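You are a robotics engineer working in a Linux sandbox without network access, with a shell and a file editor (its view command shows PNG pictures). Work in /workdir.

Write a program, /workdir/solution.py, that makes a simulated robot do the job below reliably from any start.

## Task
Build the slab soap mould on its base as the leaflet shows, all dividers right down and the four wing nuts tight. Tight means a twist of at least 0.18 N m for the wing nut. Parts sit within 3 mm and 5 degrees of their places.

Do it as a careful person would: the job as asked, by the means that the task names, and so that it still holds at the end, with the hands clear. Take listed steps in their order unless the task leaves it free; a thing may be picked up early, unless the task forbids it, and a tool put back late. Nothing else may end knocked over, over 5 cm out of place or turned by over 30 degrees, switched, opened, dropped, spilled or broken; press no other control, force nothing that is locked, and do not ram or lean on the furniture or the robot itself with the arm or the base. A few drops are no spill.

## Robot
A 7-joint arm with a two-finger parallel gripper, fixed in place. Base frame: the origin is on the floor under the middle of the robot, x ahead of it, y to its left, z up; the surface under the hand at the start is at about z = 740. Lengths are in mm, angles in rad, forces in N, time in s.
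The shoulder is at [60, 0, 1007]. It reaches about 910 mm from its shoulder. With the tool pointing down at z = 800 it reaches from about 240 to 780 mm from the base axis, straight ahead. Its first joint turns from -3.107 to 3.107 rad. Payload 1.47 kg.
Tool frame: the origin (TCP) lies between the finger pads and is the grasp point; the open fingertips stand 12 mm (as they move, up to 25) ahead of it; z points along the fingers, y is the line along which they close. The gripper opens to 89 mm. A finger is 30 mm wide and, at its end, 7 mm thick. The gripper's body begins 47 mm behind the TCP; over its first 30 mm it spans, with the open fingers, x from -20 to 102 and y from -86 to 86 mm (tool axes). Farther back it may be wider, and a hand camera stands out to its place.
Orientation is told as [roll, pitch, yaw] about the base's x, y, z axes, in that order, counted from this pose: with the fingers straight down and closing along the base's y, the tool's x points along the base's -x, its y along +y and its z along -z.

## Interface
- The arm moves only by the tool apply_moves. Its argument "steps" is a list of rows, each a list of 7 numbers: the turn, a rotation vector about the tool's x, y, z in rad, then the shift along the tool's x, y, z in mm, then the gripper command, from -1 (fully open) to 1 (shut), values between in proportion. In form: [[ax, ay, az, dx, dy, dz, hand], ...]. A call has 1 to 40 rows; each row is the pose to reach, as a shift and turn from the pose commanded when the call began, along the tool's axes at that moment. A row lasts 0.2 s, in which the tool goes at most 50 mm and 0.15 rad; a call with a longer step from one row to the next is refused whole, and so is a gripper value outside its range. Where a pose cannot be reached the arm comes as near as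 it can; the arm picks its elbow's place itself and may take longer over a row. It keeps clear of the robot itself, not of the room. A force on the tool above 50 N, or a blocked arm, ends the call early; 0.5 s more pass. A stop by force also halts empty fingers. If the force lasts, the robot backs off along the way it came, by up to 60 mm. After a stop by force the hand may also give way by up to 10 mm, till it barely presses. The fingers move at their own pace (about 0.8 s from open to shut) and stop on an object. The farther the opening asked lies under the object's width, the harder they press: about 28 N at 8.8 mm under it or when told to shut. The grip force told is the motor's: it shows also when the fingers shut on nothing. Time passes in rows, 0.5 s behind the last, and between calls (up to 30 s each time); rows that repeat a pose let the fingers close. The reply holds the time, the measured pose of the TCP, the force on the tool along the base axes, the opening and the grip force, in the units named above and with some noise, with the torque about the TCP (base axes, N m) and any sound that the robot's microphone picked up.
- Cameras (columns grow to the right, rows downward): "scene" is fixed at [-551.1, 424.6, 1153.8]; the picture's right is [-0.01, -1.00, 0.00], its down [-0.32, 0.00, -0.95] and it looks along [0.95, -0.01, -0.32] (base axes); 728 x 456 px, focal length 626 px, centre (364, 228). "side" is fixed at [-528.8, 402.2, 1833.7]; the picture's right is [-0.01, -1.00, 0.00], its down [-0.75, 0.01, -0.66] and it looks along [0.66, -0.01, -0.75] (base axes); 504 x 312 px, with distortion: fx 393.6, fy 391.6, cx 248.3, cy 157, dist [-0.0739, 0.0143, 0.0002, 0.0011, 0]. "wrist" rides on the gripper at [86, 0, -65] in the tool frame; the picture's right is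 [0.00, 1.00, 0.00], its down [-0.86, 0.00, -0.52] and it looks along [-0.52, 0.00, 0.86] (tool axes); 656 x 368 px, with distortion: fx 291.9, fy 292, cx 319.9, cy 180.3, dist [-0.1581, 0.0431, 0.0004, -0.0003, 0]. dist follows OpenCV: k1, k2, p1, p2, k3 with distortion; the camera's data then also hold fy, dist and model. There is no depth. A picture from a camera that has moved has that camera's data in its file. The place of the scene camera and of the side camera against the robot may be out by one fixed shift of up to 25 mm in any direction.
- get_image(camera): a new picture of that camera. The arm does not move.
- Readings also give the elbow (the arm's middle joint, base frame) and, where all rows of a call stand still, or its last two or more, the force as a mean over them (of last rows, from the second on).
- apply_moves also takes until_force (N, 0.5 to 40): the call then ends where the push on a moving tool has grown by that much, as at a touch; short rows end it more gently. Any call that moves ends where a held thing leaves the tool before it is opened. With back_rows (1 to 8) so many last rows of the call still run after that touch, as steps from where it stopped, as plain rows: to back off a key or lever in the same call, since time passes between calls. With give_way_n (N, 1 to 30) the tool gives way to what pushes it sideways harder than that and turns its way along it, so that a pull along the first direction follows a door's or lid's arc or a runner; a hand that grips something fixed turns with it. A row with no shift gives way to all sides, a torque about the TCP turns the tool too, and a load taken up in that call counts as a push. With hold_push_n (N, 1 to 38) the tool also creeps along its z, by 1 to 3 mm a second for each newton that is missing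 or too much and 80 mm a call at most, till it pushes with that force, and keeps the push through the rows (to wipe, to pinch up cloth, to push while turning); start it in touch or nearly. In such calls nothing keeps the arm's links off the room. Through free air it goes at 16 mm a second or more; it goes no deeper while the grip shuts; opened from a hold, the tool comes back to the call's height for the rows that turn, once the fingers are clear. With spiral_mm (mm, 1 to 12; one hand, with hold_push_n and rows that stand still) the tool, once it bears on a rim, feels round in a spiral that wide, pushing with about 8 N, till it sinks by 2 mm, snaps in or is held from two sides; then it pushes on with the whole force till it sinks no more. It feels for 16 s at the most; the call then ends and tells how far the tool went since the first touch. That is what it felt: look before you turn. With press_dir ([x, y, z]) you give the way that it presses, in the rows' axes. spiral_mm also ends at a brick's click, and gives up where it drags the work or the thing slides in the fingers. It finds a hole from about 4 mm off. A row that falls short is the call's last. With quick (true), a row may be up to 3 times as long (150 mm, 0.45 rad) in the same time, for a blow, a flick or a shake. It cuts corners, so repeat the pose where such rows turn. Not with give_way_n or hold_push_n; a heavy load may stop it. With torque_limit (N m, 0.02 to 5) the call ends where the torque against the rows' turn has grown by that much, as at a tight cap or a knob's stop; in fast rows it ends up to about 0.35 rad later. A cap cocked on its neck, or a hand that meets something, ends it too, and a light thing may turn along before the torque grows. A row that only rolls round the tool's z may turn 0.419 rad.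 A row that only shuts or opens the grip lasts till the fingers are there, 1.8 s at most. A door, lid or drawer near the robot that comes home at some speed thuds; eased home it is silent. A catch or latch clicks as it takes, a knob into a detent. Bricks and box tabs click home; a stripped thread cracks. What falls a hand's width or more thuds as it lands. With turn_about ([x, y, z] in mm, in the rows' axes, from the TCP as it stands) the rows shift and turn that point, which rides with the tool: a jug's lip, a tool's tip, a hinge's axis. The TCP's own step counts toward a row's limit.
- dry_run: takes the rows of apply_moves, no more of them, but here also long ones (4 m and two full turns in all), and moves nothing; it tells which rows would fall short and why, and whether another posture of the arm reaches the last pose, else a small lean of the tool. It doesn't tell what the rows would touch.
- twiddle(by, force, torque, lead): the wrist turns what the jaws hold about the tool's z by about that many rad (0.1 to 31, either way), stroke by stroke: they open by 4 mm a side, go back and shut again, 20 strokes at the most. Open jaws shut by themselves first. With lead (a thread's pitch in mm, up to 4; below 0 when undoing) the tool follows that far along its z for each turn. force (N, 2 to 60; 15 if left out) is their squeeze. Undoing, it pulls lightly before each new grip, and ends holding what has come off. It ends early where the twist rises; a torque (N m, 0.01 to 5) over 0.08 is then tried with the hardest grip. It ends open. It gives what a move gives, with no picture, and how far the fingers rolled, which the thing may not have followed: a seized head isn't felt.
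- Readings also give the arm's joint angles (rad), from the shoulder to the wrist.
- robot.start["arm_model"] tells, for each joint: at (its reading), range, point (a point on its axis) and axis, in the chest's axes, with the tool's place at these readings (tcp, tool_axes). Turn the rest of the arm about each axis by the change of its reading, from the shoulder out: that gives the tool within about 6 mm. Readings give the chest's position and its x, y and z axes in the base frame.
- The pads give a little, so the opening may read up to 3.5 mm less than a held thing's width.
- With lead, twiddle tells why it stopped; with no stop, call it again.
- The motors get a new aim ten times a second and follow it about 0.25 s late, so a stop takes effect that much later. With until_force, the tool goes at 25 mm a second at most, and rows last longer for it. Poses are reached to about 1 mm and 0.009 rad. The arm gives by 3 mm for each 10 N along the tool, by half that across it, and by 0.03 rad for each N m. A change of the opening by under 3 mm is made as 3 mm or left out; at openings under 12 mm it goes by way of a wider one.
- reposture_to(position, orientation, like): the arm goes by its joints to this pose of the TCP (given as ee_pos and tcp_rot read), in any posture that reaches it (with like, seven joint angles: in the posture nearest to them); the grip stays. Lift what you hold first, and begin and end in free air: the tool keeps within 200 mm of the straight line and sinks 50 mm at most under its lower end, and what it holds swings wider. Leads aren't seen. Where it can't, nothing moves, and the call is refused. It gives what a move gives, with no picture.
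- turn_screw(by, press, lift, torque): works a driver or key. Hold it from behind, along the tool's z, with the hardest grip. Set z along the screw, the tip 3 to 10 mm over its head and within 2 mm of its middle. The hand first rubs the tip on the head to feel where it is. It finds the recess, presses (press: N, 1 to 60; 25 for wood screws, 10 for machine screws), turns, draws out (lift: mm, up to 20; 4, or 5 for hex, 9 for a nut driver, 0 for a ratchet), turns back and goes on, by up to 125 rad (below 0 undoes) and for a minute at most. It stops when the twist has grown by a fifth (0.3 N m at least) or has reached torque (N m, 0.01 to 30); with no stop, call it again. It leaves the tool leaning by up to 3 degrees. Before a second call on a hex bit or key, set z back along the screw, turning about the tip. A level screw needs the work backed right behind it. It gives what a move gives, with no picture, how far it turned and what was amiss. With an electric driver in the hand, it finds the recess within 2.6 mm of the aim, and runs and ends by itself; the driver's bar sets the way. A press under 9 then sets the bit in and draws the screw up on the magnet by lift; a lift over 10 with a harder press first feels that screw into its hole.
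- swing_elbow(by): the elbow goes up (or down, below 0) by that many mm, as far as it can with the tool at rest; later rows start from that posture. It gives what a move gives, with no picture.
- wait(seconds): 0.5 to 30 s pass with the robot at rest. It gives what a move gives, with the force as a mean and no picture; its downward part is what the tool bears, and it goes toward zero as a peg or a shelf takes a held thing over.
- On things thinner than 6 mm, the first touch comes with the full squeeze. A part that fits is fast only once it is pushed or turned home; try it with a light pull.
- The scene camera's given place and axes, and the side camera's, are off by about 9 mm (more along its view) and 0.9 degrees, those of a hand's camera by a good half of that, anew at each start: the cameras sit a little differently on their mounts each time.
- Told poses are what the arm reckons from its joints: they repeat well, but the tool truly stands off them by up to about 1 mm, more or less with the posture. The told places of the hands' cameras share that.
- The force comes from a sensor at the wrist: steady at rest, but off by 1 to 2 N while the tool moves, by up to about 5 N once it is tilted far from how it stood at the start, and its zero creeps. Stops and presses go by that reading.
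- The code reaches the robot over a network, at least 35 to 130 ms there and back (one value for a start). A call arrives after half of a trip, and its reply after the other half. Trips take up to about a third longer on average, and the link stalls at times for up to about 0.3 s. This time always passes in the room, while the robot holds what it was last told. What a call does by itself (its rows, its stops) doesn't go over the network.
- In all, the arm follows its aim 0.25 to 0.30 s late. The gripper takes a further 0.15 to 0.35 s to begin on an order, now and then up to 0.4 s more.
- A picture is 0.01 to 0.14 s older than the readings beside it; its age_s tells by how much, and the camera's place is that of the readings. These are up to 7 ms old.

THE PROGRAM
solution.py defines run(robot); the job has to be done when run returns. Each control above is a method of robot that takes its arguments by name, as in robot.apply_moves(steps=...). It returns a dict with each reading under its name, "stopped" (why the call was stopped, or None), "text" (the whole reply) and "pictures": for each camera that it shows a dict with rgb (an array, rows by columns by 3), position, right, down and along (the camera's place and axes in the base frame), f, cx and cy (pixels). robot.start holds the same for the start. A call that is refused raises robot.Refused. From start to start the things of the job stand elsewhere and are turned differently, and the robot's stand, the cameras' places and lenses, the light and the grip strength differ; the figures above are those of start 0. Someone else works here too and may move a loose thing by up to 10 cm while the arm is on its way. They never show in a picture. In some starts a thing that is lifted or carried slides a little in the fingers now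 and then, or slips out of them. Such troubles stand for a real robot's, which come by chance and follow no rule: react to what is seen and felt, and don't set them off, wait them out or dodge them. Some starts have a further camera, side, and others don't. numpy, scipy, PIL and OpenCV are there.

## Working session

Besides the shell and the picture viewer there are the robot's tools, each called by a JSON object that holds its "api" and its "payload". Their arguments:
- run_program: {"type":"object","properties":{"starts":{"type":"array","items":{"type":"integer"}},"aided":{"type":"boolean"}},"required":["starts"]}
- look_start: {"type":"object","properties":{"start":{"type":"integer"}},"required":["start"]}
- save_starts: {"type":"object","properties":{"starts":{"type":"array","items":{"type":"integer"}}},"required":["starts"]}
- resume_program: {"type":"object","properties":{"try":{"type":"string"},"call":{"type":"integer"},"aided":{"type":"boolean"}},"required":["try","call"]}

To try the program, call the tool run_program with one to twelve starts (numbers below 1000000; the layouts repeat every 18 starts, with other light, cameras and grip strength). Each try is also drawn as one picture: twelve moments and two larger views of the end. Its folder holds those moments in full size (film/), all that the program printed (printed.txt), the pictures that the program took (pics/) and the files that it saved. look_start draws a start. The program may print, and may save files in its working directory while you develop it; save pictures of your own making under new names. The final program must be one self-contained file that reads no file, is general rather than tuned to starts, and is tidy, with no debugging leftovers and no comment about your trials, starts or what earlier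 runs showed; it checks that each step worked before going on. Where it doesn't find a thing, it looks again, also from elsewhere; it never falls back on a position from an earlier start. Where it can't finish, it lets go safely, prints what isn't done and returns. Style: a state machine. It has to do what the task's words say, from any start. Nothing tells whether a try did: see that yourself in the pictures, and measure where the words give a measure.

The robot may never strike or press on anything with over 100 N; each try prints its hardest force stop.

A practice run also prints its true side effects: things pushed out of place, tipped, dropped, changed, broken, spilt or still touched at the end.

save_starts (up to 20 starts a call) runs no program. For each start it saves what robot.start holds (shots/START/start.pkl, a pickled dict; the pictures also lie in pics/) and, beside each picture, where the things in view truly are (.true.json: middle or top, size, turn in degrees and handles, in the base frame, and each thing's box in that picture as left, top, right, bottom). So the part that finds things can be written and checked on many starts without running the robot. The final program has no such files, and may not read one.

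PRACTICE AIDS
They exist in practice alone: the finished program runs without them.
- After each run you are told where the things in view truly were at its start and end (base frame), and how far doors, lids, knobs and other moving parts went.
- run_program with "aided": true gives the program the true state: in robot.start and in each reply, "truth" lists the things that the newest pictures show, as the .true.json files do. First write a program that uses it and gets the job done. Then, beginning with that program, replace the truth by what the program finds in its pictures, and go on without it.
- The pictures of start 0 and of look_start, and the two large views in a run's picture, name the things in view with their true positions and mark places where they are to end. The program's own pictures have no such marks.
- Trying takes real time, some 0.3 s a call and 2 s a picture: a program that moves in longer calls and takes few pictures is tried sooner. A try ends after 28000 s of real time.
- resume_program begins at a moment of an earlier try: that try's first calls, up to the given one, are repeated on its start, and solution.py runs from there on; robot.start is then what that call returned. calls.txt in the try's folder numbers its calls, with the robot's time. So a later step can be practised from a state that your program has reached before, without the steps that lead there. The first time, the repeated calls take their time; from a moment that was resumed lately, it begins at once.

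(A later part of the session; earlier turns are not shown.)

```bash
cd /workdir; cat src/50_finding.py
```

```text
# ---------------------------------------------------------------- finding things

BENCH_DEPTH = 700.0
BENCH_SPAN = 1100.0
RELIEF_CELL = 3.0
WALL_GAP = 18.0


def balance_on_brightest(views):
    """Sets a first white balance: the brighter pixels are mostly wall, paper and base."""
    light = np.concatenate([view.light[::3, ::3].reshape(-1, 3) for view in views])
    total = light.sum(1)
    views[0].lens.gain /= np.median(light[total > np.percentile(total, 70)], 0)


def bench_colour(view):
    """Mask of the pixels that have the blue of the bench."""
    red, green, blue = np.moveaxis(cv2.GaussianBlur(view.light, (0, 0), 0.8) + 0.004, -1, 0)
    return (blue > 1.75 * red) & (blue > 1.3 * green) & (blue > 0.03)


def level_grid(frame, x0, x1, y0, y1, cell, height=0.0):
    """Points of a level grid in the frame; its columns run along x and its rows along y."""
    x, y = np.meshgrid(np.arange(x0, x1, cell), np.arange(y0, y1, cell))
    return place(frame, np.dstack([x, y, np.full_like(x, height)]))


def find_bench(views):
    """Pose of the bench: origin at its near right corner, x to the right, y to the back."""
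    grid = level_grid(pose(z=TABLE), -400, 1150, -700, 1150, 3.0)
    seen = np.array([view.at(bench_colour(view), grid) for view in views])
    blue = (np.nan_to_num(seen) > 0.5).any(0)
    blue = ndimage.binary_opening(blue, iterations=2)
    labels, _ = ndimage.label(ndimage.binary_dilation(blue, iterations=8))
    sizes = np.bincount(labels[blue], minlength=2)
    if sizes.max() < 3000:
        return None
    points = grid[blue & (labels == sizes.argmax())][:, :2]
    best = (0, None)
    for yaw in np.radians(np.arange(-180, 45, 0.5)):
        depth = points @ [-math.sin(yaw), math.cos(yaw)]
        before = np.cumsum(np.bincount(np.int32(np.maximum(depth, 0) / 2), minlength=350))
        sharpness = before[56:350] - 1.3 * before[50:344]
        if sharpness.max() > best[0]:
            right = np.sort(points @ [math.cos(yaw), math.sin(yaw)])[-10]
            front = 2 * (51 + sharpness.argmax())
            best = (sharpness.max(), pose(z=TABLE, yaw=yaw) @ pose(right, front))
    return best[1]


def aimed_at(point, distance, yaw, pitch):
    """Tool pose whose camera looks at the point; the camera stands out towards yaw.

    The pitch swings the fingertips towards the camera's side: at 0.54 it looks straight down.
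    """
    tool = pose(yaw=yaw + math.pi, pitch=pitch) @ FINGERS_DOWN
    camera = tool @ CAMERA_IN_TOOL
    return pose(*(point - distance * camera[:3, 2] - camera[:3, 3])) @ tool


def top_view(views, tint, grid):
    """The views' mean at a level grid, where steep and near views count most; NaN if unseen."""
    total, weights = 0.0, 1e-12
    for view in views:
        value = view.at(view.tinted(tint), grid)
        way = view.eye - grid
        weight = np.isfinite(value) * (300 * way[..., 2] / (way ** 2).sum(-1)) ** 6
        total, weights = total + np.nan_to_num(value) * weight, weights + weight
    return np.float32(np.where(weights > 1e-6, total / weights, np.nan))


def oblongs(image, length, width, band, count):
    """The likeliest places of a bright oblong in an image: (column, row, angle), best first."""
    side = int(np.hypot(*image.shape))
    middle = np.array(image.shape[::-1]) / 2
    image = np.nan_to_num(image, nan=np.nanmedian(image))
    found = []
    for angle in np.arange(-math.pi / 2, math.pi / 2, min(0.04, 3.5 / length)):
        turn = spin([0, 0, angle])[:2, :2]
        back = np.c_[turn, middle - turn @ [side / 2, side / 2]]
        turned = cv2.warpAffine(image, back, (side, side), borderMode=cv2.BORDER_REPLICATE,
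                                flags=cv2.INTER_LINEAR | cv2.WARP_INVERSE_MAP)
        along = cv2.blur(turned, (int(length / 3) | 1, 1))
        across = cv2.blur(turned, (1, int(width * 0.8) | 1))
        along = np.tanh(4 * (np.roll(along, -band, 0) - np.roll(along, band, 0)))
        across = np.tanh(4 * (np.roll(across, -band - 1, 1) - np.roll(across, band + 1, 1)))
        steps = [-sign * np.roll(along, (-sign * round(width / 2), round(k * length / 3)), (0, 1))
                 for sign in (-1, 1) for k in (-1, 0, 1)]
        steps += [-sign * np.roll(across, -sign * round(length / 2), 1) for sign in (-1, 1)]
        score = np.minimum.reduce(steps) + sum(steps) / 8
        for _ in range(count):
            _, best, _, (x, y) = cv2.minMaxLoc(score)
            found.append((best, *(back @ [x, y, 1]), angle))
            cv2.circle(score, (x, y), int(width / 2 + 8), -9.0, -1)
    picked = []
    for _, x, y, angle in sorted(found, reverse=True):
        if len(picked) < count and all(math.hypot(x - a, y - b) > width / 2 + 8
                                       for a, b, _ in picked):
            picked.append((x, y, angle))
    return picked


def face_grooves(part, views):
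    """Turns a board's pose round if the pictures show its grooves on the other side."""
    grooves = CROSS_GROOVES + (-END_GROOVE, END_GROOVE) if part.kind is SIDE else LONG_GROOVES
    inset = part.kind.size[1] / 2 - 2
    spots = place(part.frame, [[(x, y, 50) for x in grooves] for y in (inset, -inset)])
    grooved, plain = top_view(views, WOOD, spots)
    if np.nansum(grooved - plain) > 0:
        part.frame = part.frame @ pose(yaw=math.pi)


def candidates(kind, count, views, area):
    """Rough places of parts of a kind in an area, given as (pose, x0, x1, y0, y1)."""
    frame, x0, x1, y0, y1 = area
    length, width, height = kind.size
    foot, height = (RACK_FLOOR, 46.0) if kind in (LONG, CROSS) else (0.0, height)
    cell = min(max(width / 6, 1.0), 4.0 if kind is BASE else 2.0)
    image = top_view(views, kind.tint, level_grid(frame, x0, x1, y0, y1, cell, foot + height))
    if not np.isfinite(image).any():
        return []
    return [Part(kind, frame @ pose(x0 + column * cell, y0 + row * cell, foot, angle))
            for column, row, angle in oblongs(image, length / cell, width / cell, 2, count)]


def find_base(views, area):
    """Finds the base, and learns from it how the wrist camera sits and what is white."""
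    lens, nothing = views[0].lens, Boxes([], [])
    for base in candidates(BASE, 3, views, area):
        fit([base], views, nothing, on_table(6, 0.015))
        calibrate([base], views, (8, 5, 3, 2, 1.2))
        if fit([base], views, nothing, on_table(1, 0.005)) > 0.7:
            plate = level_grid(base.frame, -110, 110, -70, 70, 10, PLATE)
            lens.gain /= [np.nanmedian(top_view(views, tint, plate)) for tint in np.eye(3)]
            return base
        lens.mount = np.eye(4)
    return None


def find_parts(kind, count, views, area, known):
    """Looks for up to so many parts of a kind besides the known ones."""
    rated = []
    for part in candidates(kind, count + 4, views, area):
        if kind in (SIDE, END):
            face_grooves(part, views)
        rated.append((fit([part], views, solids(known), on_table(2, 0.015)), part))
    parts = []
    for share, part in sorted(rated, key=lambda pair: -pair[0]):
        is_free = part.solid.gaps(solids([*known, *parts])).min() > -1.5
        if share > 0.6 and len(parts) < count and is_free:
            parts.append(part)
    return parts


def relief(views, bench):
    """A grid over the bench, and the heights under which no view sees through to its blue."""
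    grid = level_grid(bench, -BENCH_SPAN, -4, 4, BENCH_DEPTH - 20, RELIEF_CELL)
    clear = [ndimage.binary_erosion(bench_colour(view)) & ~view.cover(view.hand) for view in views]
    heights = np.zeros(grid.shape[:2])
    solid = np.argwhere(heights == 0)
    for height in range(2, 280, 8):
        for view, mask in zip(views, clear):
            pixels = view.project(grid[tuple(solid.T)] + UP * height)
            free = view.shows(pixels)
            free[free] = mask[tuple(np.int32(np.round(pixels[free])).T[::-1])]
            solid = solid[~free]
        heights[tuple(solid.T)] = height + 8
    return grid, heights


def leaflet_at(points, bench):
    """The leaning leaflet's boxes, if the footprint has its long straight front edge."""
    x, y = place(inverse(bench), points)[:, :2].T
    columns = np.int32(np.round((x - x.min()) / RELIEF_CELL))
    front = ndimage.minimum(y, columns, np.arange(columns.max() + 1))
    if not 380 < len(front) * RELIEF_CELL < 520:
        return None
    along = x.min() + RELIEF_CELL * np.arange(len(front))
    slope = np.median(front[50:-15] - front[15:-50]) / (35 * RELIEF_CELL)
    line = np.median(front - slope * along) + slope * along
    on_line = np.flatnonzero(abs(front - line) < 6)
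    if len(on_line) < 0.6 * len(front):
        return None
    first, last = on_line[[0, -1]]
    foot = bench @ pose(along[first], line[first], yaw=math.atan(slope), roll=math.radians(62))
    width = max(math.hypot(along[last] - along[first], line[last] - line[first]), 420)
    return Boxes.spanning((0, width, 0, 305, -120, 0)).at(foot)


def columns_over(points, heights, bench):
    """Upright boxes, side by side, round a thing of unknown shape."""
    local = place(inverse(bench), points)[:, :2]
    tiles = np.floor((local - local.max(0)) / 27 - 1e-6)
    spans = []
    for tile in np.unique(tiles, axis=0):
        inside = (tiles == tile).all(1)
        (x0, y0), (x1, y1) = local[inside].min(0), local[inside].max(0)
        if np.linalg.norm(points[inside][0, :2] - SHOULDER[:2]) < 950:
            spans.append((x0, x1, y0, y1, 0, np.percentile(heights[inside], 90)))
    return Boxes.spanning(*spans).at(bench)


def footprint(boxes, grid, margin):
    """Mask of the grid's points that lie under the boxes or within the margin of them."""
    mask = np.zeros(grid.shape[:2], bool)
    for frame, half in zip(boxes.frames, boxes.halves):
        mask |= (abs(place(inverse(frame), grid)[..., :2]) < half[:2] + margin).all(-1)
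    return mask


def other_things(views, bench, known):
    """Boxes round what stands on the bench besides the known boxes, and the small things' places."""
    grid, heights = relief(views, bench)
    unknown = (heights > 0) & ~footprint(known, grid, 16)
    labels, count = ndimage.label(ndimage.binary_opening(unknown))
    boxes, small = [], []
    for label in range(1, count + 1):
        points, tops = grid[labels == label], heights[labels == label]
        extent = np.ptp(points, axis=0).max()
        at_wall = place(inverse(bench), points)[:, 0].min() > -60
        if at_wall or (extent < 60 and np.median(tops) < 30):
            small.append(points.mean(0))
        elif ndimage.distance_transform_edt(labels == label).max() * RELIEF_CELL > 12:
            boxes.append(leaflet_at(points, bench) or columns_over(points, tops, bench))
    return Boxes.joined(boxes), small
```

```bash
cd /workdir; cat src/60_arm.py src/70_scene.py src/75_grasps.py
```

```text
# ---------------------------------------------------------------- moving the arm

def best_posture(tools, hand, obstacles, room):
    """Joint angles for a row of tool poses, all with one swing of the elbow, or None."""
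    best, best_worth = None, -math.inf
    for swing in SWINGS:
        joints, reached = postures(tools, swing)
        if not reached.all() or abs(np.diff(joints, axis=0)).max(initial=0) > 2.5:
            continue
        gap = clearance(joints, hand, obstacles).min()
        worth = min(gap, 30) - 10 * abs(swing) - 60 * max(abs(joints[:, 6]).max() - 2.7, 0)
        if gap >= room and worth > best_worth:
            best, best_worth = joints, worth
        if best_worth > 29:
            break
    return best


def plan_route(start, goal, hand, obstacles):
    """Joint waypoints from start to goal that keep away from the obstacles, or None."""
    ends = np.array([start, goal])
    end_gaps = clearance(ends, hand, obstacles)
    end_tools = links(ends)[:, 7]

    def length(a, b):
        return np.linalg.norm((a - b) * [500, 500, 200, 350, 150, 200, 110], axis=-1)

    def is_free(a, b):
        joints = np.linspace(a, b, int(length(a, b) / 15) + 2)
        needed = (end_gaps - 2 + 0.15 * length(joints[:, None], ends)).min(1)
        return (clearance(joints, hand, obstacles) >= np.minimum(needed, 30)).all()

    if is_free(start, goal):
        return [goal]
    tools, seeds = [], []
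    for tool, joints in zip(end_tools, ends):
        inward = unit(np.r_[SHOULDER[:2] - tool[:2, 3], 0])
        for rise, back in ((50, 0), (120, 0), (60, 40), (120, 80), (200, 120), (60, 160)):
            tools.append(pose(*(inward * back + UP * rise)) @ tool)
            seeds.append(joints)
    near_ends, reached = solve_joints(np.array(tools), seeds)
    upright = np.array([[first, 0, bearing - first, 1.6, 0, 1.54, roll]
                        for bearing in np.linspace(-0.4, 1.7, 8) for roll in ends[:, 6]
                        for first in (start[0], bearing) if abs(bearing - first) < 2.9])
    nodes = np.concatenate([near_ends[reached], upright])
    nodes = np.concatenate([ends, nodes[clearance(nodes, hand, obstacles) > 12]])
    queue, done = [(0.0, 0.0, [0])], set()
    while queue:
        _, cost, path = heapq.heappop(queue)
        here = path[-1]
        if here in done or (here and not is_free(nodes[path[-2]], nodes[here])):
            continue
        if here == 1:
            return list(nodes[path[1:]])
        done.add(here)
        for k in set(range(len(nodes))) - done:
            so_far = cost + length(nodes[here], nodes[k]) + 100
            heapq.heappush(queue, (so_far + length(nodes[k], goal), so_far, path + [k]))
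    return None


class Arm:
    """The robot's controls in terms of poses, with its newest readings."""

    def __init__(self, robot):
        self.robot = robot
        self.lens = Lens()
        self.read(robot.start)
        self.aim = self.tool.copy()
        self.opening = self.width

    def read(self, reply):
        roll, pitch, yaw = reply["tcp_rot"]
        self.tool = pose(*reply["ee_pos"], yaw, pitch, roll) @ FINGERS_DOWN
        self.joints = np.array(reply["joint angles"])
        self.force, self.torque = np.array(reply["ft_force"]), np.array(reply["torque"])
        self.width, self.stopped = reply["grip_width"], reply["stopped"]

    def follow(self, poses, **options):
        """Takes the tool through the poses, a row each. Tells whether it got to the end."""
        shut = min(max(1 - 2 * self.opening / WIDEST, -1), 1)
        shifts = [inverse(self.aim) @ frame for frame in poses]
        rows = [[*map(float, spin_of(shift)), *map(float, shift[:3, 3]), shut] for shift in shifts]
        self.read(self.robot.apply_moves(steps=rows, **options))
        start, self.aim = self.aim, poses[-1]
        if self.stopped:
            way = unit(self.aim[:3, 3] - start[:3, 3])
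            self.aim = pose(*(way * (way @ (self.tool[:3, 3] - self.aim[:3, 3])))) @ self.aim
        miss = inverse(self.aim) @ self.tool
        if np.linalg.norm(miss[:3, 3]) > 12 or np.linalg.norm(spin_of(miss)) > 0.04:
            self.aim = self.tool.copy()
            return False
        return not self.stopped

    def glide(self, goal, step=25.0, turn=0.12, **options):
        """Takes the tool to the goal along a straight line."""
        shift = inverse(self.aim) @ goal
        six = np.r_[shift[:3, 3], spin_of(shift)]
        count = int(max(np.linalg.norm(six[:3]) / step, np.linalg.norm(six[3:]) / turn)) + 1
        poses = [self.aim @ nudge(six * k / count) for k in range(1, count + 1)]
        return all(self.follow(poses[k:k + 40], **options) for k in range(0, count, 40))

    def rise(self, height, **options):
        return self.glide(lifted(self.aim, height), **options)

    def set_opening(self, opening):
        self.opening = opening
        self.follow([self.aim] * 2)

    def travel(self, goal, hand, obstacles):
        """Goes to the goal's joint angles round the obstacles."""
        route = plan_route(self.joints, goal, hand, obstacles)
        if route is None:
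            raise Setback("no clear way for the arm")
        for start, end in zip([self.joints] + route, route):
            count = int(abs(end - start)[:6].max() / 0.9) + 1
            for here, there in itertools.pairwise(np.linspace(start, end, count + 1)):
                try:
                    self.repose(there)
                except self.robot.Refused:
                    self.trace(here, there)

    def trace(self, start, end):
        """Takes the tool along the way that it has between two postures."""
        count = int(abs(end - start) @ [25, 25, 25, 20, 10, 10, 8]) + 1
        poses = list(links(np.linspace(start, end, count + 1)[1:])[:, 7])
        if not all(self.follow(poses[k:k + 20]) for k in range(0, count, 20)):
            raise Setback("the arm could not follow its way")

    def repose(self, joints):
        goal = links(joints)[0, 7]
        angles = Rotation.from_matrix((goal @ FINGERS_DOWN)[:3, :3]).as_euler("xyz")
        self.read(self.robot.reposture_to(position=goal[:3, 3].tolist(),
                                          orientation=angles.tolist(), like=joints.tolist()))
        self.aim = self.tool.copy() if self.stopped else goal
        if self.stopped:
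            raise Setback(f"the arm was stopped on its way ({self.stopped})")

    def rest(self, seconds=0.5):
        self.read(self.robot.wait(seconds=seconds))

    def picture(self):
        self.rest()
        picture = self.robot.get_image(camera="wrist")["pictures"]["wrist"]
        return View(picture, self.lens, self.tool, max(self.width, 0))


# ---------------------------------------------------------------- the scene

QUARTER = math.pi / 2
# The leaflet's steps: each kind of part with its seats in the base's frame.
STEPS = [(SIDE, [pose(0, -90, PLATE), pose(0, 90, PLATE, math.pi)]),
         (END, [pose(side * END_GROOVE, 0, PLATE, side * QUARTER) for side in (-1, 1)]),
         (LONG, [pose(0, y, PLATE) for y in LONG_GROOVES]),
         (CROSS, [pose(x, 0, PLATE, QUARTER) for x in CROSS_GROOVES]),
         (BAR, [pose(x, 0, PLATE + 50, QUARTER) for x in (-134, 134)]),
         (NUT, [pose(x, y, PLATE + 65) for x, y in STUDS])]
# The kind whose grooves take a part's ends; the other parts go on the studs.
GUIDES = {END: SIDE, LONG: END, CROSS: SIDE}
# The column under the shoulder and the pole of the robot's stand.
STAND = Boxes.spanning((0, 120, -60, 60, 0, 920), (-135, -85, 110, 160, 0, 2000))


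class Scene:
    """What is known of the bench and of the things on it."""

    def __init__(self, bench):
        self.bench = bench
        self.fixtures = Boxes.spanning((-2500, 0, 0, BENCH_DEPTH, 0, 150),
                                       (-2500, 0, 250, BENCH_DEPTH, 0, 275)).at(bench)
        self.base = None
        self.loose, self.built = [], []

    @property
    def mould(self):
        return [self.base, *self.built] if self.base else []

    @property
    def parts(self):
        return self.mould + self.loose

    def obstacles(self, but=None):
        room = Boxes.spanning((WALL_GAP, 500, -1500, 1200, -800, 1500),
                              (-2500, 500, BENCH_DEPTH, 1200, -800, 1500),
                              (-2500, 0, 0, BENCH_DEPTH, -200, 0)).at(self.bench)
        return Boxes.joined([room, STAND, self.fixtures, solids(self.parts, but)])

    def next_step(self):
        """The kind of part that is due and its free seats, the nearest first."""
        for kind, seats in STEPS:
            taken = [part.seat for part in self.built if part.kind is kind]
            free = [seat for seat in seats if all(apart(seat, other) > 1 for other in taken)]
            if free:
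                return kind, sorted(free, key=lambda s: apart(self.base.frame @ s, pose(*SHOULDER)))
        return None, []

    def guides(self, kind):
        return [part for part in self.built if part.kind is GUIDES.get(kind)]

    def target(self, kind, seat):
        """Pose that a part has to take in its seat, going by the parts that guide it."""
        guides = self.guides(kind)
        if not guides:
            return self.base.frame @ seat
        ends = []
        for end in place(seat, [(-kind.size[0] / 2, 0, 0), (kind.size[0] / 2, 0, 0)]):
            guide = min(guides, key=lambda part: np.linalg.norm(part.seat[:3, 3] - end))
            ends.append(place(guide.frame @ inverse(guide.seat), end))
        along = ends[1] - ends[0]
        return pose(*np.mean(ends, 0), math.atan2(along[1], along[0]))

    def entry(self, kind):
        """How high over its seat a part first meets what guides it."""
        return 50.0 if kind in GUIDES else STUD_TOP - dict(STEPS)[kind][0][2, 3]


# ---------------------------------------------------------------- choosing grips

PITCHES = (0.0, 0.17, -0.17, 0.35, -0.35, 0.52, -0.52)
# Where the fingertips may take a part: places along it, and their height over its underside.
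HOLDS = {SIDE: [(x, 22) for x in (0, 30, -30, 60, -60)],
         END: [(x, z) for z in (24, 34) for x in (0, 25, -25, 50, -50)],
         LONG: [(0, 40), (44, 24), (-44, 24)],
         CROSS: [(0, 40)],
         BAR: [(x, 2.5) for x in (0, 25, -25, 50, -50)]}
PLAY = 11.0
LIFT = 65.0
HOVER = 22.0


def grips(kind):
    """Poses of the tool in a part's frame, each with its drawback, the best first."""
    out = []
    for (x, z), pitch, yaw in itertools.product(HOLDS[kind], PITCHES, (0, math.pi)):
        tips = pose(x, 0, max(z, 2.5 + 15 * abs(math.sin(pitch))), yaw, pitch) @ FINGERS_DOWN
        drawback = abs(x) / 3 + 60 * abs(pitch) + 2 * (z - HOLDS[kind][0][1]) * (kind is END)
        out.append((drawback, tips @ pose(z=-tip_reach(kind.size[1]))))
    return sorted(out, key=lambda pair: pair[0])


def pinched(grip):
    """The nearest grip in which the pads lie flat on the part's two faces."""
    across, ahead = np.array([0, np.sign(grip[1, 1]), 0]), unit(grip[:3, 2] * [1, 0, 1])
    out = np.eye(4)
    out[:3] = np.c_[np.cross(across, ahead), across, ahead, grip[:3, 3] * [1, 0, 1]]
    return out


class Transfer:
    """How a part gets to a place: the grip, and the arm's postures over both ends."""

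    def __init__(self, part, grip, over_part, seat, flip, over_goal):
        self.part, self.grip, self.over_part = part, grip, over_part
        self.seat, self.flip, self.over_goal = seat, flip, over_goal


def upright_run(tool, height, hand, obstacles):
    """The posture at the top of a clear upright run from the tool pose, or None."""
    if apart(tool @ pose(z=-247), pose(*SHOULDER)) > 730 or hand.at(tool).gaps(obstacles).min() < 1:
        return None
    run = np.array([lifted(tool, rise) for rise in np.linspace(0, height, 4)])
    joints = best_posture(run, hand, obstacles, 1.0)
    return None if joints is None else joints[-1]


def plan_transfer(scene, parts, seats):
    """The best way to bring one of the parts to one of the seats in one grip, or None."""
    kind = parts[0].kind
    hand = hand_boxes(kind.size[1] + PLAY)
    flips = [np.eye(4)] if kind in (SIDE, END) else [np.eye(4), pose(yaw=math.pi)]
    for (_, grip), part in itertools.product(grips(kind), parts):
        obstacles = scene.obstacles(part)
        over_part = upright_run(part.frame @ grip, LIFT, hand, obstacles)
        if over_part is None:
            continue
        for seat, flip in itertools.product(seats, flips):
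            tool = scene.target(kind, seat) @ flip @ grip
            over_goal = upright_run(tool, scene.entry(kind) + HOVER, hand, obstacles)
            if over_goal is not None:
                return Transfer(part, grip, over_part, seat, flip, over_goal)
    return None
```

```bash
cd /workdir; cat src/80_job.py devtools.py build.py x_a.py
```

```text
# ---------------------------------------------------------------- the job

# Views of the bench: the point looked at, and the camera's distance, bearing and pitch.
SURVEY = [(-300, 230, 440, 90, 0.54), (-130, 200, 420, 0, 0.54), (-260, 260, 420, 0, 0.54),
          (-420, 240, 420, 0, 0.45), (-480, 300, 440, 90, 0.6), (-660, 220, 440, 90, 0.54),
          (-480, 240, 420, 180, 0.54), (-620, 240, 420, 180, 0.54), (-760, 220, 420, 180, 0.54),
          (-900, 220, 440, 180, 0.7)]
HELD_SPREAD = np.array([2.0, 0.25, 1.5, 0.004, 0.025, 0.004])


class Job:
    """The state machine. Each state does one step and returns the state that follows."""

    def __init__(self, robot):
        self.robot, self.arm = robot, Arm(robot)
        self.scene = self.transfer = None

    def go_to(self, joints, held=None):
        """Travels to the posture, with the part that is in the hand."""
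        hand = hand_boxes(max(self.arm.width, 0))
        if held:
            hand = Boxes.joined([hand, held.kind.solid.at(inverse(self.transfer.grip))])
        self.arm.travel(joints, hand, self.scene.obstacles(held))

    def view_of(self, point, distance, bearing, pitch):
        """A picture of the point, or None if the arm can't get there."""
        tool = aimed_at(point, distance, bearing, pitch)
        joints = best_posture(tool, hand_boxes(self.arm.width), self.scene.obstacles(), 15)
        if joints is None:
            return None
        self.go_to(joints[0])
        return self.arm.picture()

    def survey(self):
        arm = self.arm
        fixed = [View(self.robot.start["pictures"]["scene"], Lens())]
        balance_on_brightest(fixed)
        bench = find_bench(fixed) @ pose(-140)
        self.scene = scene = Scene(bench)
        x, _, z = place(inverse(bench), arm.tool[:3, 3]) - [place(inverse(bench), SHOULDER)[0], 0, 0]
        arm.glide(pose(*(bench[:3, 0] * min(-x, 0) + UP * max(320 - z, 0))) @ arm.aim)
        views = []
        for x, y, distance, bearing, pitch in SURVEY:
            view = self.view_of(place(scene.bench, [x, y, 0]), distance,
                                heading(bench) + math.radians(bearing), pitch)
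            if view:
                views.append(view)
                if len(views) < 3:
                    balance_on_brightest(views)
                    wall = place(inverse(bench), find_bench(views)[:3, 3])[0]
                    self.scene = scene = Scene(bench @ pose(wall))
        balance_on_brightest(views)
        scene.bench = find_bench(views)
        area = (scene.bench, -BENCH_SPAN, 0, -40, 560)
        scene.base = find_base(views, area)
        for kind, seats in STEPS[:-1]:
            near = (scene.bench, -450, 0, 60, 560) if kind in (LONG, CROSS) else area
            scene.loose += find_parts(kind, len(seats), views, near, scene.parts)
        rack = Boxes.spanning((-60, 60, -24, 24, -6, 6)).at(
            [part.frame for part in scene.loose if part.kind in (LONG, CROSS)])
        others, _ = other_things(views, scene.bench, Boxes.joined([solids(scene.parts), rack]))
        scene.fixtures = Boxes.joined([rack, others])
        return self.choose

    def choose(self):
        kind, seats = self.scene.next_step()
        if kind is NUT:
            return None
        parts = [part for part in self.scene.loose if part.kind is kind]
        self.transfer = plan_transfer(self.scene, parts, seats)
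        return self.approach

    def approach(self):
        arm, transfer, part = self.arm, self.transfer, self.transfer.part
        arm.set_opening(part.kind.size[1] + PLAY)
        self.go_to(transfer.over_part)
        share = fit([part], [arm.picture()], solids(self.scene.parts, part), on_table(2, 0.015))
        if share < 0.6:
            raise Setback(f"the {part.kind.name} is not where it was")
        return self.grasp

    def grasp(self):
        arm, transfer, part = self.arm, self.transfer, self.transfer.part
        tool = part.frame @ transfer.grip
        arm.glide(lifted(tool, 38))
        if not arm.glide(tool, step=5, until_force=5):
            raise Setback(f"the fingers met something by the {part.kind.name}")
        arm.set_opening(0)
        transfer.grip = pinched(inverse(part.frame) @ arm.tool)
        if not -4 < arm.width - part.kind.size[1] < 2:
            raise Setback(f"the fingers missed the {part.kind.name}")
        arm.rise(LIFT, step=12)
        return self.carry

    def carry(self):
        self.go_to(self.transfer.over_goal, self.transfer.part)
        return self.align

    def align(self):
        arm, scene, transfer, part = self.arm, self.scene, self.transfer, self.transfer.part
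        view = arm.picture()
        part.frame = arm.tool @ inverse(transfer.grip)
        fit([part], [view], Boxes([], []), HELD_SPREAD)
        transfer.grip = inverse(part.frame) @ arm.tool
        fit(scene.mould, [view], part.solid, on_table(1.5, 0.008))
        for guide in scene.guides(part.kind):
            fit([guide], [view], Boxes.joined([part.solid, solids(scene.mould, guide)]),
                on_table(0.4, 0.003))
        return self.insert

    def insert(self):
        arm, scene, transfer, part = self.arm, self.scene, self.transfer, self.transfer.part
        seated = scene.target(part.kind, transfer.seat) @ transfer.flip @ transfer.grip
        entry = scene.entry(part.kind)
        arm.glide(lifted(seated, entry + 3), step=8)
        arm.rest()
        self.note(seated)
        for depth in (entry - 6, entry / 2, 3, -3):
            free = arm.glide(lifted(seated, depth), step=3, until_force=8)
            self.note(seated)
            if not free:
                break
        if arm.tool[2, 3] > seated[2, 3] + 2:
            raise Setback(f"the {part.kind.name} did not go down")
        part.frame = arm.tool @ inverse(transfer.grip)
        return self.release

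    def release(self):
        arm, scene, transfer, part = self.arm, self.scene, self.transfer, self.transfer.part
        arm.set_opening(part.kind.size[1] + PLAY)
        arm.rise(LIFT, step=15)
        part.frame = scene.target(part.kind, transfer.seat) @ transfer.flip
        part.seat = transfer.seat @ transfer.flip
        scene.loose.remove(part)
        scene.built.append(part)
        fit([part], [arm.picture()], solids(scene.mould, part), on_table(0.5, 0.004))
        return self.choose


# ================= dev only
import pickle, time, os, json, sys
np.set_printoptions(precision=2, suppress=True, linewidth=190)
KINDS={'mould base':BASE,'side board':SIDE,'end board':END,'long divider':LONG,'cross divider':CROSS,'clamp bar':BAR,'wing nut':NUT}
def parts_of(T):
    return [Part(KINDS[t['name']],pose(*t['centre'][:2],t['foot_top_z'][0],np.radians(t['yaw']+90*(t['name']=='clamp bar')))) for t in T if t['name'] in KINDS]
class Spy:
    def __init__(s,robot,verbose=True):
        s.r=robot; s.start=robot.start; s.Refused=robot.Refused; s.n=0; s.verbose=verbose; s.last=robot.start; s.t0=time.time()
    def __getattr__(s,name):
        f=getattr(s.r,name)
        def call(**k):
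            s.n+=1; t=time.time()
            try: r=f(**k)
            except s.Refused as e:
                print(f'#{s.n} {name} REFUSED {e}',np.round(k.get('position',0)),np.round(k.get('like',0),2),'from',s.last['joint angles']); raise
            if 'truth' in r: s.truth=r['truth']
            if name!='get_image': s.last=r
            if s.verbose and name not in('get_image','wait','dry_run'):
                o={a:b for a,b in k.items() if a not in('steps','position','orientation','like')}
                x=[l for l in r['text'].split('\n') if not any(l.startswith(a) for a in ('time_s','ee_pos','tcp_rot','ft_force','torque','grip_','joint angles','elbow','chest','mean force'))]
                print(f"#{s.n} {name[:6]} n={len(k.get('steps',[]))} {o or ''} t={r['time_s']:.0f} ({time.time()-t:.1f}) p={r['ee_pos']} r={r['tcp_rot']} F={r['ft_force']} M={r['torque']} w={r['grip_width']} {r['grip_force']} q={np.round(r['joint angles'],2)}",' '.join(x)[:300])
            return r
        return call
def fmt(f): return f'({f[0,3]:.2f},{f[1,3]:.2f},{f[2,3]:.2f} | {1000*spin_of(f).round(4)})'

def rel(a,b):
    d=inverse(a)@b; return f'[{d[0,3]:.2f} {d[1,3]:.2f} {d[2,3]:.2f} | '+' '.join(f'{1000*v:.0f}' for v in spin_of(d))+']'
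_fit=fit; LOUD=[False]
def fit(parts,views,others,spread):
    f=parts[0].frame; r=_fit(parts,views,others,spread)
    if LOUD[0]: print(f'   fit {parts[0].kind.name}x{len(parts)} {r:.2f} {rel(f,parts[0].frame)}')
    return r
def note(self,seated):
    t=self.transfer; print('   part rel seat',rel(seated@inverse(t.grip),self.arm.tool@inverse(t.grip)),'F',self.arm.force,'M',self.arm.torque,'STOP' if self.arm.stopped else '')
Job.note=note
class Pk(pickle.Pickler):
    def persistent_id(s,o):
        if isinstance(o,Kind): return o.name
        if isinstance(o,Spy): return 'robot'
class Up(pickle.Unpickler):
    def persistent_load(s,i): return s.robot if i=='robot' else {k.name:k for k in KINDS.values()}[i]
    def find_class(s,m,n): return globals()[n] if n in globals() and not m.startswith('numpy') else super().find_class(m,n)
def save_job(job,state):
    d={'job':job,'state':state.__name__,'n':job.robot.n}
    import sys,types
    m=sys.modules.setdefault(Job.__module__,types.ModuleType(Job.__module__))
    for k,v in globals().items():
        if isinstance(v,type) and v.__module__==Job.__module__: setattr(m,k,v)
    Pk(open(f'job{job.robot.n:04d}_{state.__name__}.pkl','wb')).dump(d)
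def load_job(robot,f):
    u=Up(open(f,'rb')); u.robot=robot; d=u.load(); robot.n=d['n']; return d['job'],getattr(d['job'],d['state'])
def nuts(robot): 
    T=robot.r.get_image(camera='scene').get('truth',[]) ; robot.n+=1
    return [(t['centre'],t['yaw'],t['tilt']) for t in T if t['name']=='wing nut']
def keep(v,name): pickle.dump(v.__dict__|{'lens':None,'hand':None},open(name+'.pkl','wb')); cv2.imwrite(name+'.png',v.rgb[...,::-1])
import sys,glob
def source(): return ''.join(open(f).read() for f in sorted(glob.glob('/workdir/src/[0-9]*.py'))).rstrip()+'\n'
if __name__=='__main__':
    s=source(); open('/workdir/lib.py','w').write(s)
    if len(sys.argv)>1 and sys.argv[1]!='lib':
        if sys.argv[1]=='final': open('/workdir/solution.py','w').write(s)
        else: open('/workdir/solution.py','w').write(s+'\n\n'+open('/workdir/devtools.py').read()+'\n\n'+open(sys.argv[1]).read())
def run(robot):
    robot=Spy(robot,False); job=Job(robot); state=job.survey
    try:
      while state:
        print('==',robot.n,state.__name__,job.transfer.part.kind.name if job.transfer else '', round(time.time()-robot.t0))
        if state.__name__ in('choose','insert','align'): save_job(job,state)
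        state=state(); LOUD[0]=True
    except Setback as e: print('SETBACK',e)
    print('\n'*30)
```

```bash
cd /workdir; cat x_b.py; cat t1.py t7.py t8.py; ls runs; ls shots | head -30
```

```text
def run(robot):
    robot=Spy(robot,False); job,_=load_job(robot,'/workdir/runs/013_start0/job0326_choose.pkl'); arm=job.arm; sc=job.scene; LOUD[0]=True
    def st(tag): print(tag,robot.n,round(time.time()-robot.t0),arm.tool[:3,3],arm.force,arm.torque,arm.width,robot.last['grip_force'],(arm.stopped or '')[:60],[l for l in robot.last['text'].split('\n') if 'sound' in l or 'heard' in l],nuts(robot))
    arm.set_opening(51); h=heading(sc.bench)
    v=job.view_of(np.array([378,73,745.]),165,h+math.pi/2,.54)
    nut,q=fit_nut(v,[378,73,740],sc.bench); print(fmt(nut.frame),q)
    hand=hand_boxes(51); a,b=math.radians(10),math.radians(58)
    w=nut.frame[:3,2]; tips=place(nut.frame,[0,0,14.25])
    # camera (tool +x) towards the wings, leaning that way
    tool=pose(*tips,math.atan2(w[1],w[0])+math.pi,-a)@FINGERS_DOWN@pose(4,0,-tip_reach(39)+3)
    print('tool x',tool[:3,0],w,'z',tool[:3,2],'lowest',place(tool,[[15,0,tip_reach(39)],[-15,0,tip_reach(39)]])[:,2])
    j=upright_run(tool,40,hand,sc.obstacles()); print(j)
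    job.go_to(j); arm.glide(lifted(tool,22)); arm.glide(tool,step=4,until_force=4); st('down'); arm.set_opening(0); st('shut')
    grip=inverse(nut.frame)@arm.tool; arm.rise(40); keep(arm.picture(),'a'); st('up')
    rest=math.pi/2-a-b; best=None
    for yaw in np.arange(0,6.28,.52):
        for sgn in (1,-1):
            g=sc.bench@pose(-430,70,8*math.sin(rest)+.5,yaw)@pose(roll=sgn*rest)@grip
            if abs(-g[2,2]-math.cos(b))<.02:
                j=upright_run(g,40,hand_boxes(45),sc.obstacles()); pass
                if j is not None and (best is None or abs(j[4])<abs(best[0][4])): best=j,g
    job.go_to(best[0]); st('over'); print(best[0],arm.joints); arm.glide(lifted(best[1],6)); arm.glide(lifted(best[1],-3),step=1.5,until_force=3); print(rel(best[1],arm.tool)); st('set'); arm.set_opening(52); st('open'); arm.rise(50); st('off')
    side=sc.built[0]; grip=grips(SIDE)[0][1]; arm.set_opening(33)
    for _,grip in grips(SIDE)[:2]:
        j=upright_run(side.frame@grip,65,hand_boxes(33),sc.obstacles(side))
        if j is not None: break
    job.go_to(j); arm.glide(lifted(side.frame@grip,38)); arm.glide(side.frame@grip,step=5,until_force=5); arm.set_opening(0); st('grip')
    for k in range(4):
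        arm.glide(pose(*(-22*sc.bench[:3,1]-18*sc.bench[:3,0]))@arm.aim,step=6); st('drag')
    arm.set_opening(33); arm.rise(65)
from lib import *
import pickle,time
from plan import truth
np.set_printoptions(precision=3,suppress=True,linewidth=170)
KINDS={'mould base':BASE,'side board':SIDE,'end board':END,'long divider':LONG,'cross divider':CROSS,'clamp bar':BAR}
def parts_of(T):
    return [Part(KINDS[t['name']],pose(*t['centre'][:2],t['foot_top_z'][0],np.radians(t['yaw']+90*(t['name']=='clamp bar')))) for t in T if t['name'] in KINDS]
def loadv(f,lens):
    out=[]
    for s in pickle.load(open(f,'rb')):
        v=View(s['pictures']['wrist'],lens); out.append(View(s['pictures']['wrist'],lens,v.told@inverse(CAMERA_IN_TOOL)))
    return out
if __name__=='__main__':
    lens=Lens(); V=loadv('runs/004_start0/shots.pkl',lens); P=parts_of(truth(0))
    t=time.time(); print(calibrate(P[:1],V[:9],(8,5,3,2,1.2)),lens.mount[:3,3],np.degrees(spin_of(lens.mount)),P[0].frame[:3,3],time.time()-t)
    for p in P:
        f=p.frame; t=time.time(); r=fit(p,V[:22],Boxes.joined(q.solid for q in P if q is not p),on_table(1.5,.015)); d=inverse(f)@p.frame
        print(p.kind.name,round(r[0],2),r[1][[0,1,5]],d[:3,3],round(np.degrees(heading(d)),2),round(time.time()-t,2))
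    t=time.time(); print(calibrate(P,V[:22],(2,1.2,1.2)),lens.mount[:3,3],np.degrees(spin_of(lens.mount)),[round(p.frame[2,3],2) for p in P],time.time()-t)
    for p in P:
        out=[]
        for i,v in enumerate(V[:22]):
            q=Part(p.kind,p.frame@pose(2,-2,0,.02)); r=fit(q,[v],Boxes.joined(q.solid for q in P if q is not p),on_table(2,.02)); d=inverse(p.frame)@q.frame
            if r[0]>.5 and r[1][0]<.4: out.append(f'{i}:{r[0]:.2f}({d[0,3]:.2f},{d[1,3]:.2f},{1000*heading(d):.1f})')
        print(p.kind.name,' '.join(out))
def survey(s,run='01*'):
    import glob
    f=sorted(glob.glob(f'/workdir/runs/{run}_start{s}/views.pkl')+glob.glob(f'/workdir/runs/009_start{s}/views.pkl'))[-1]; lens=Lens(); V=[]
    for d in pickle.load(open(f,'rb')):
        v=View.__new__(View); v.__dict__=d; v.lens=lens; v.hand=finger_boxes(WIDEST).at(v.tool).grown(2.5); V.append(v)
    return V,np.load(f.replace('views.pkl','bench.npy'))
def cal(s):
    V,_=survey(s); m,g,J,P,b=pickle.load(open(f'/workdir/v/cal{s}.pkl','rb')); V[0].lens.mount=m; V[0].lens.gain=g
    for v,j in zip(V,J): v.jitter=j
    K={k.name:k for k in KINDS.values()}
    return V,[Part(K[n],f) for n,f in P],b
def draw_nut(v,n,k=4,r=45):
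    c=v.project(place(n.frame,[0,0,10])); x0,y0=int(c[0])-r,int(c[1])-r
    im=cv2.warpAffine(np.ascontiguousarray(v.rgb[...,::-1]),np.float32([[k,0,-x0*k+(k-1)/2],[0,k,-y0*k+(k-1)/2]]),(2*r*k,2*r*k),flags=cv2.INTER_CUBIC)
    im=np.uint8(np.clip(im*1.5,0,255))
    for pc in NUT_PIECES:
        p=(v.project(place(n.frame,pc))-[x0,y0])*k+(k-1)/2; cv2.polylines(im,[cv2.convexHull(np.int32(p*16))],True,(0,0,255),1,cv2.LINE_AA,4)
    return im
def sheet(ims,cols):
    ims=list(ims)
    while len(ims)%cols: ims.append(ims[0]*0)
    cv2.imwrite('/workdir/v/m.jpg',np.vstack([np.hstack(ims[i:i+cols]) for i in range(0,len(ims),cols)]))
from t1 import *
import sys
def scene_of(s):
    V,P,b=cal(s); sc=Scene(b); sc.base=P[0]; sc.loose=P[1:]
    known=Boxes.joined([solids(P)]+[Boxes.spanning((-60,60,-24,24,-6,6)).at(p.frame) for p in P if p.kind in(LONG,CROSS)])
    sc.fixtures,_=other_things(V,b,known); return sc
if __name__=='__main__':
  for s in map(int,sys.argv[1:]):
    sc=scene_of(s); out=[]; t=time.time()
    while True:
        k,seats=sc.next_step()
        if k is NUT: break
        ps=[p for p in sc.loose if p.kind is k]; T=plan_transfer(sc,ps,seats)
        if T is None:
            p,seat,fl=ps[0],seats[0],np.eye(4)
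            h=hand_boxes(k.size[1]+PLAY)
            a=any(upright_run(q.frame@g,LIFT,h,sc.obstacles(q)) is not None for q in ps for _,g in grips(k))
            b=any(upright_run(sc.target(k,q)@g,sc.entry(k)+HOVER,h,sc.obstacles()) is not None for q in seats for _,g in grips(k))
            out.append(f'{k.name[:3].upper()}:NONE(pick {a:d} place {b:d})')
        else:
            p,seat,fl=T.part,T.seat,T.flip; tip=T.grip@pose(z=tip_reach(k.size[1])); pit=np.degrees(np.arcsin(T.grip[0,2]))
            out.append(f'{k.name[0]}'+(f'({tip[0,3]:.0f},{tip[2,3]:.0f},{pit:.0f})' if abs(tip[0,3])+abs(pit)>1 else ''))
        sc.loose.remove(p); p.frame=sc.target(k,seat)@fl; p.seat=seat; sc.built.append(p)
    print(s,' '.join(out),round(time.time()-t))
from t1 import *
V0,P,b=cal(0); V=loadv('runs/004_start0/shots.pkl',V0[0].lens)[22:30]
ims=[]
for c in ([378,73],[472,20],[500,82],place(b,[-5,215,0])[:2]):
    for i,v in enumerate(V):
        if not v.shows(v.project(np.r_[c,748]),25): continue
        t=time.time(); n,q=fit_nut(v,np.r_[c,740]+[5,-4,0],b); m=place(n.frame,[0,0,10])
        print(i,is_upright(n),m.round(1),np.degrees(heading(n.frame)).round(1),round(q,2),round(time.time()-t,2),'dist',np.linalg.norm(v.eye-m).round(),'off',np.degrees(np.arccos(unit(v.eye-m)[2])).round())
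        im=draw_nut(v,n,3,40); cv2.putText(im,f'{i} {q:.2f}',(3,15),0,.5,(0,255,255)); ims.append(im)
sheet(ims,6)
002_start1
003_start0
004_start0
005_start0
006_start0
007_start0
008_start0
009_start1
009_start4
010_start0
010_start12
010_start13
010_start15
010_start16
010_start2
010_start3
010_start4
010_start5
010_start7
010_start8
011_start10
011_start11
011_start14
011_start17
011_start4
011_start6
011_start9
012_start0
013_start0
014_start0
015_start0
016_start0
017_start0
018_start0
019_start0
020_start0
021_start0
022_start0
0
1
10
11
12
13
14
15
16
17
2
3
4
5
6
7
8
9
```

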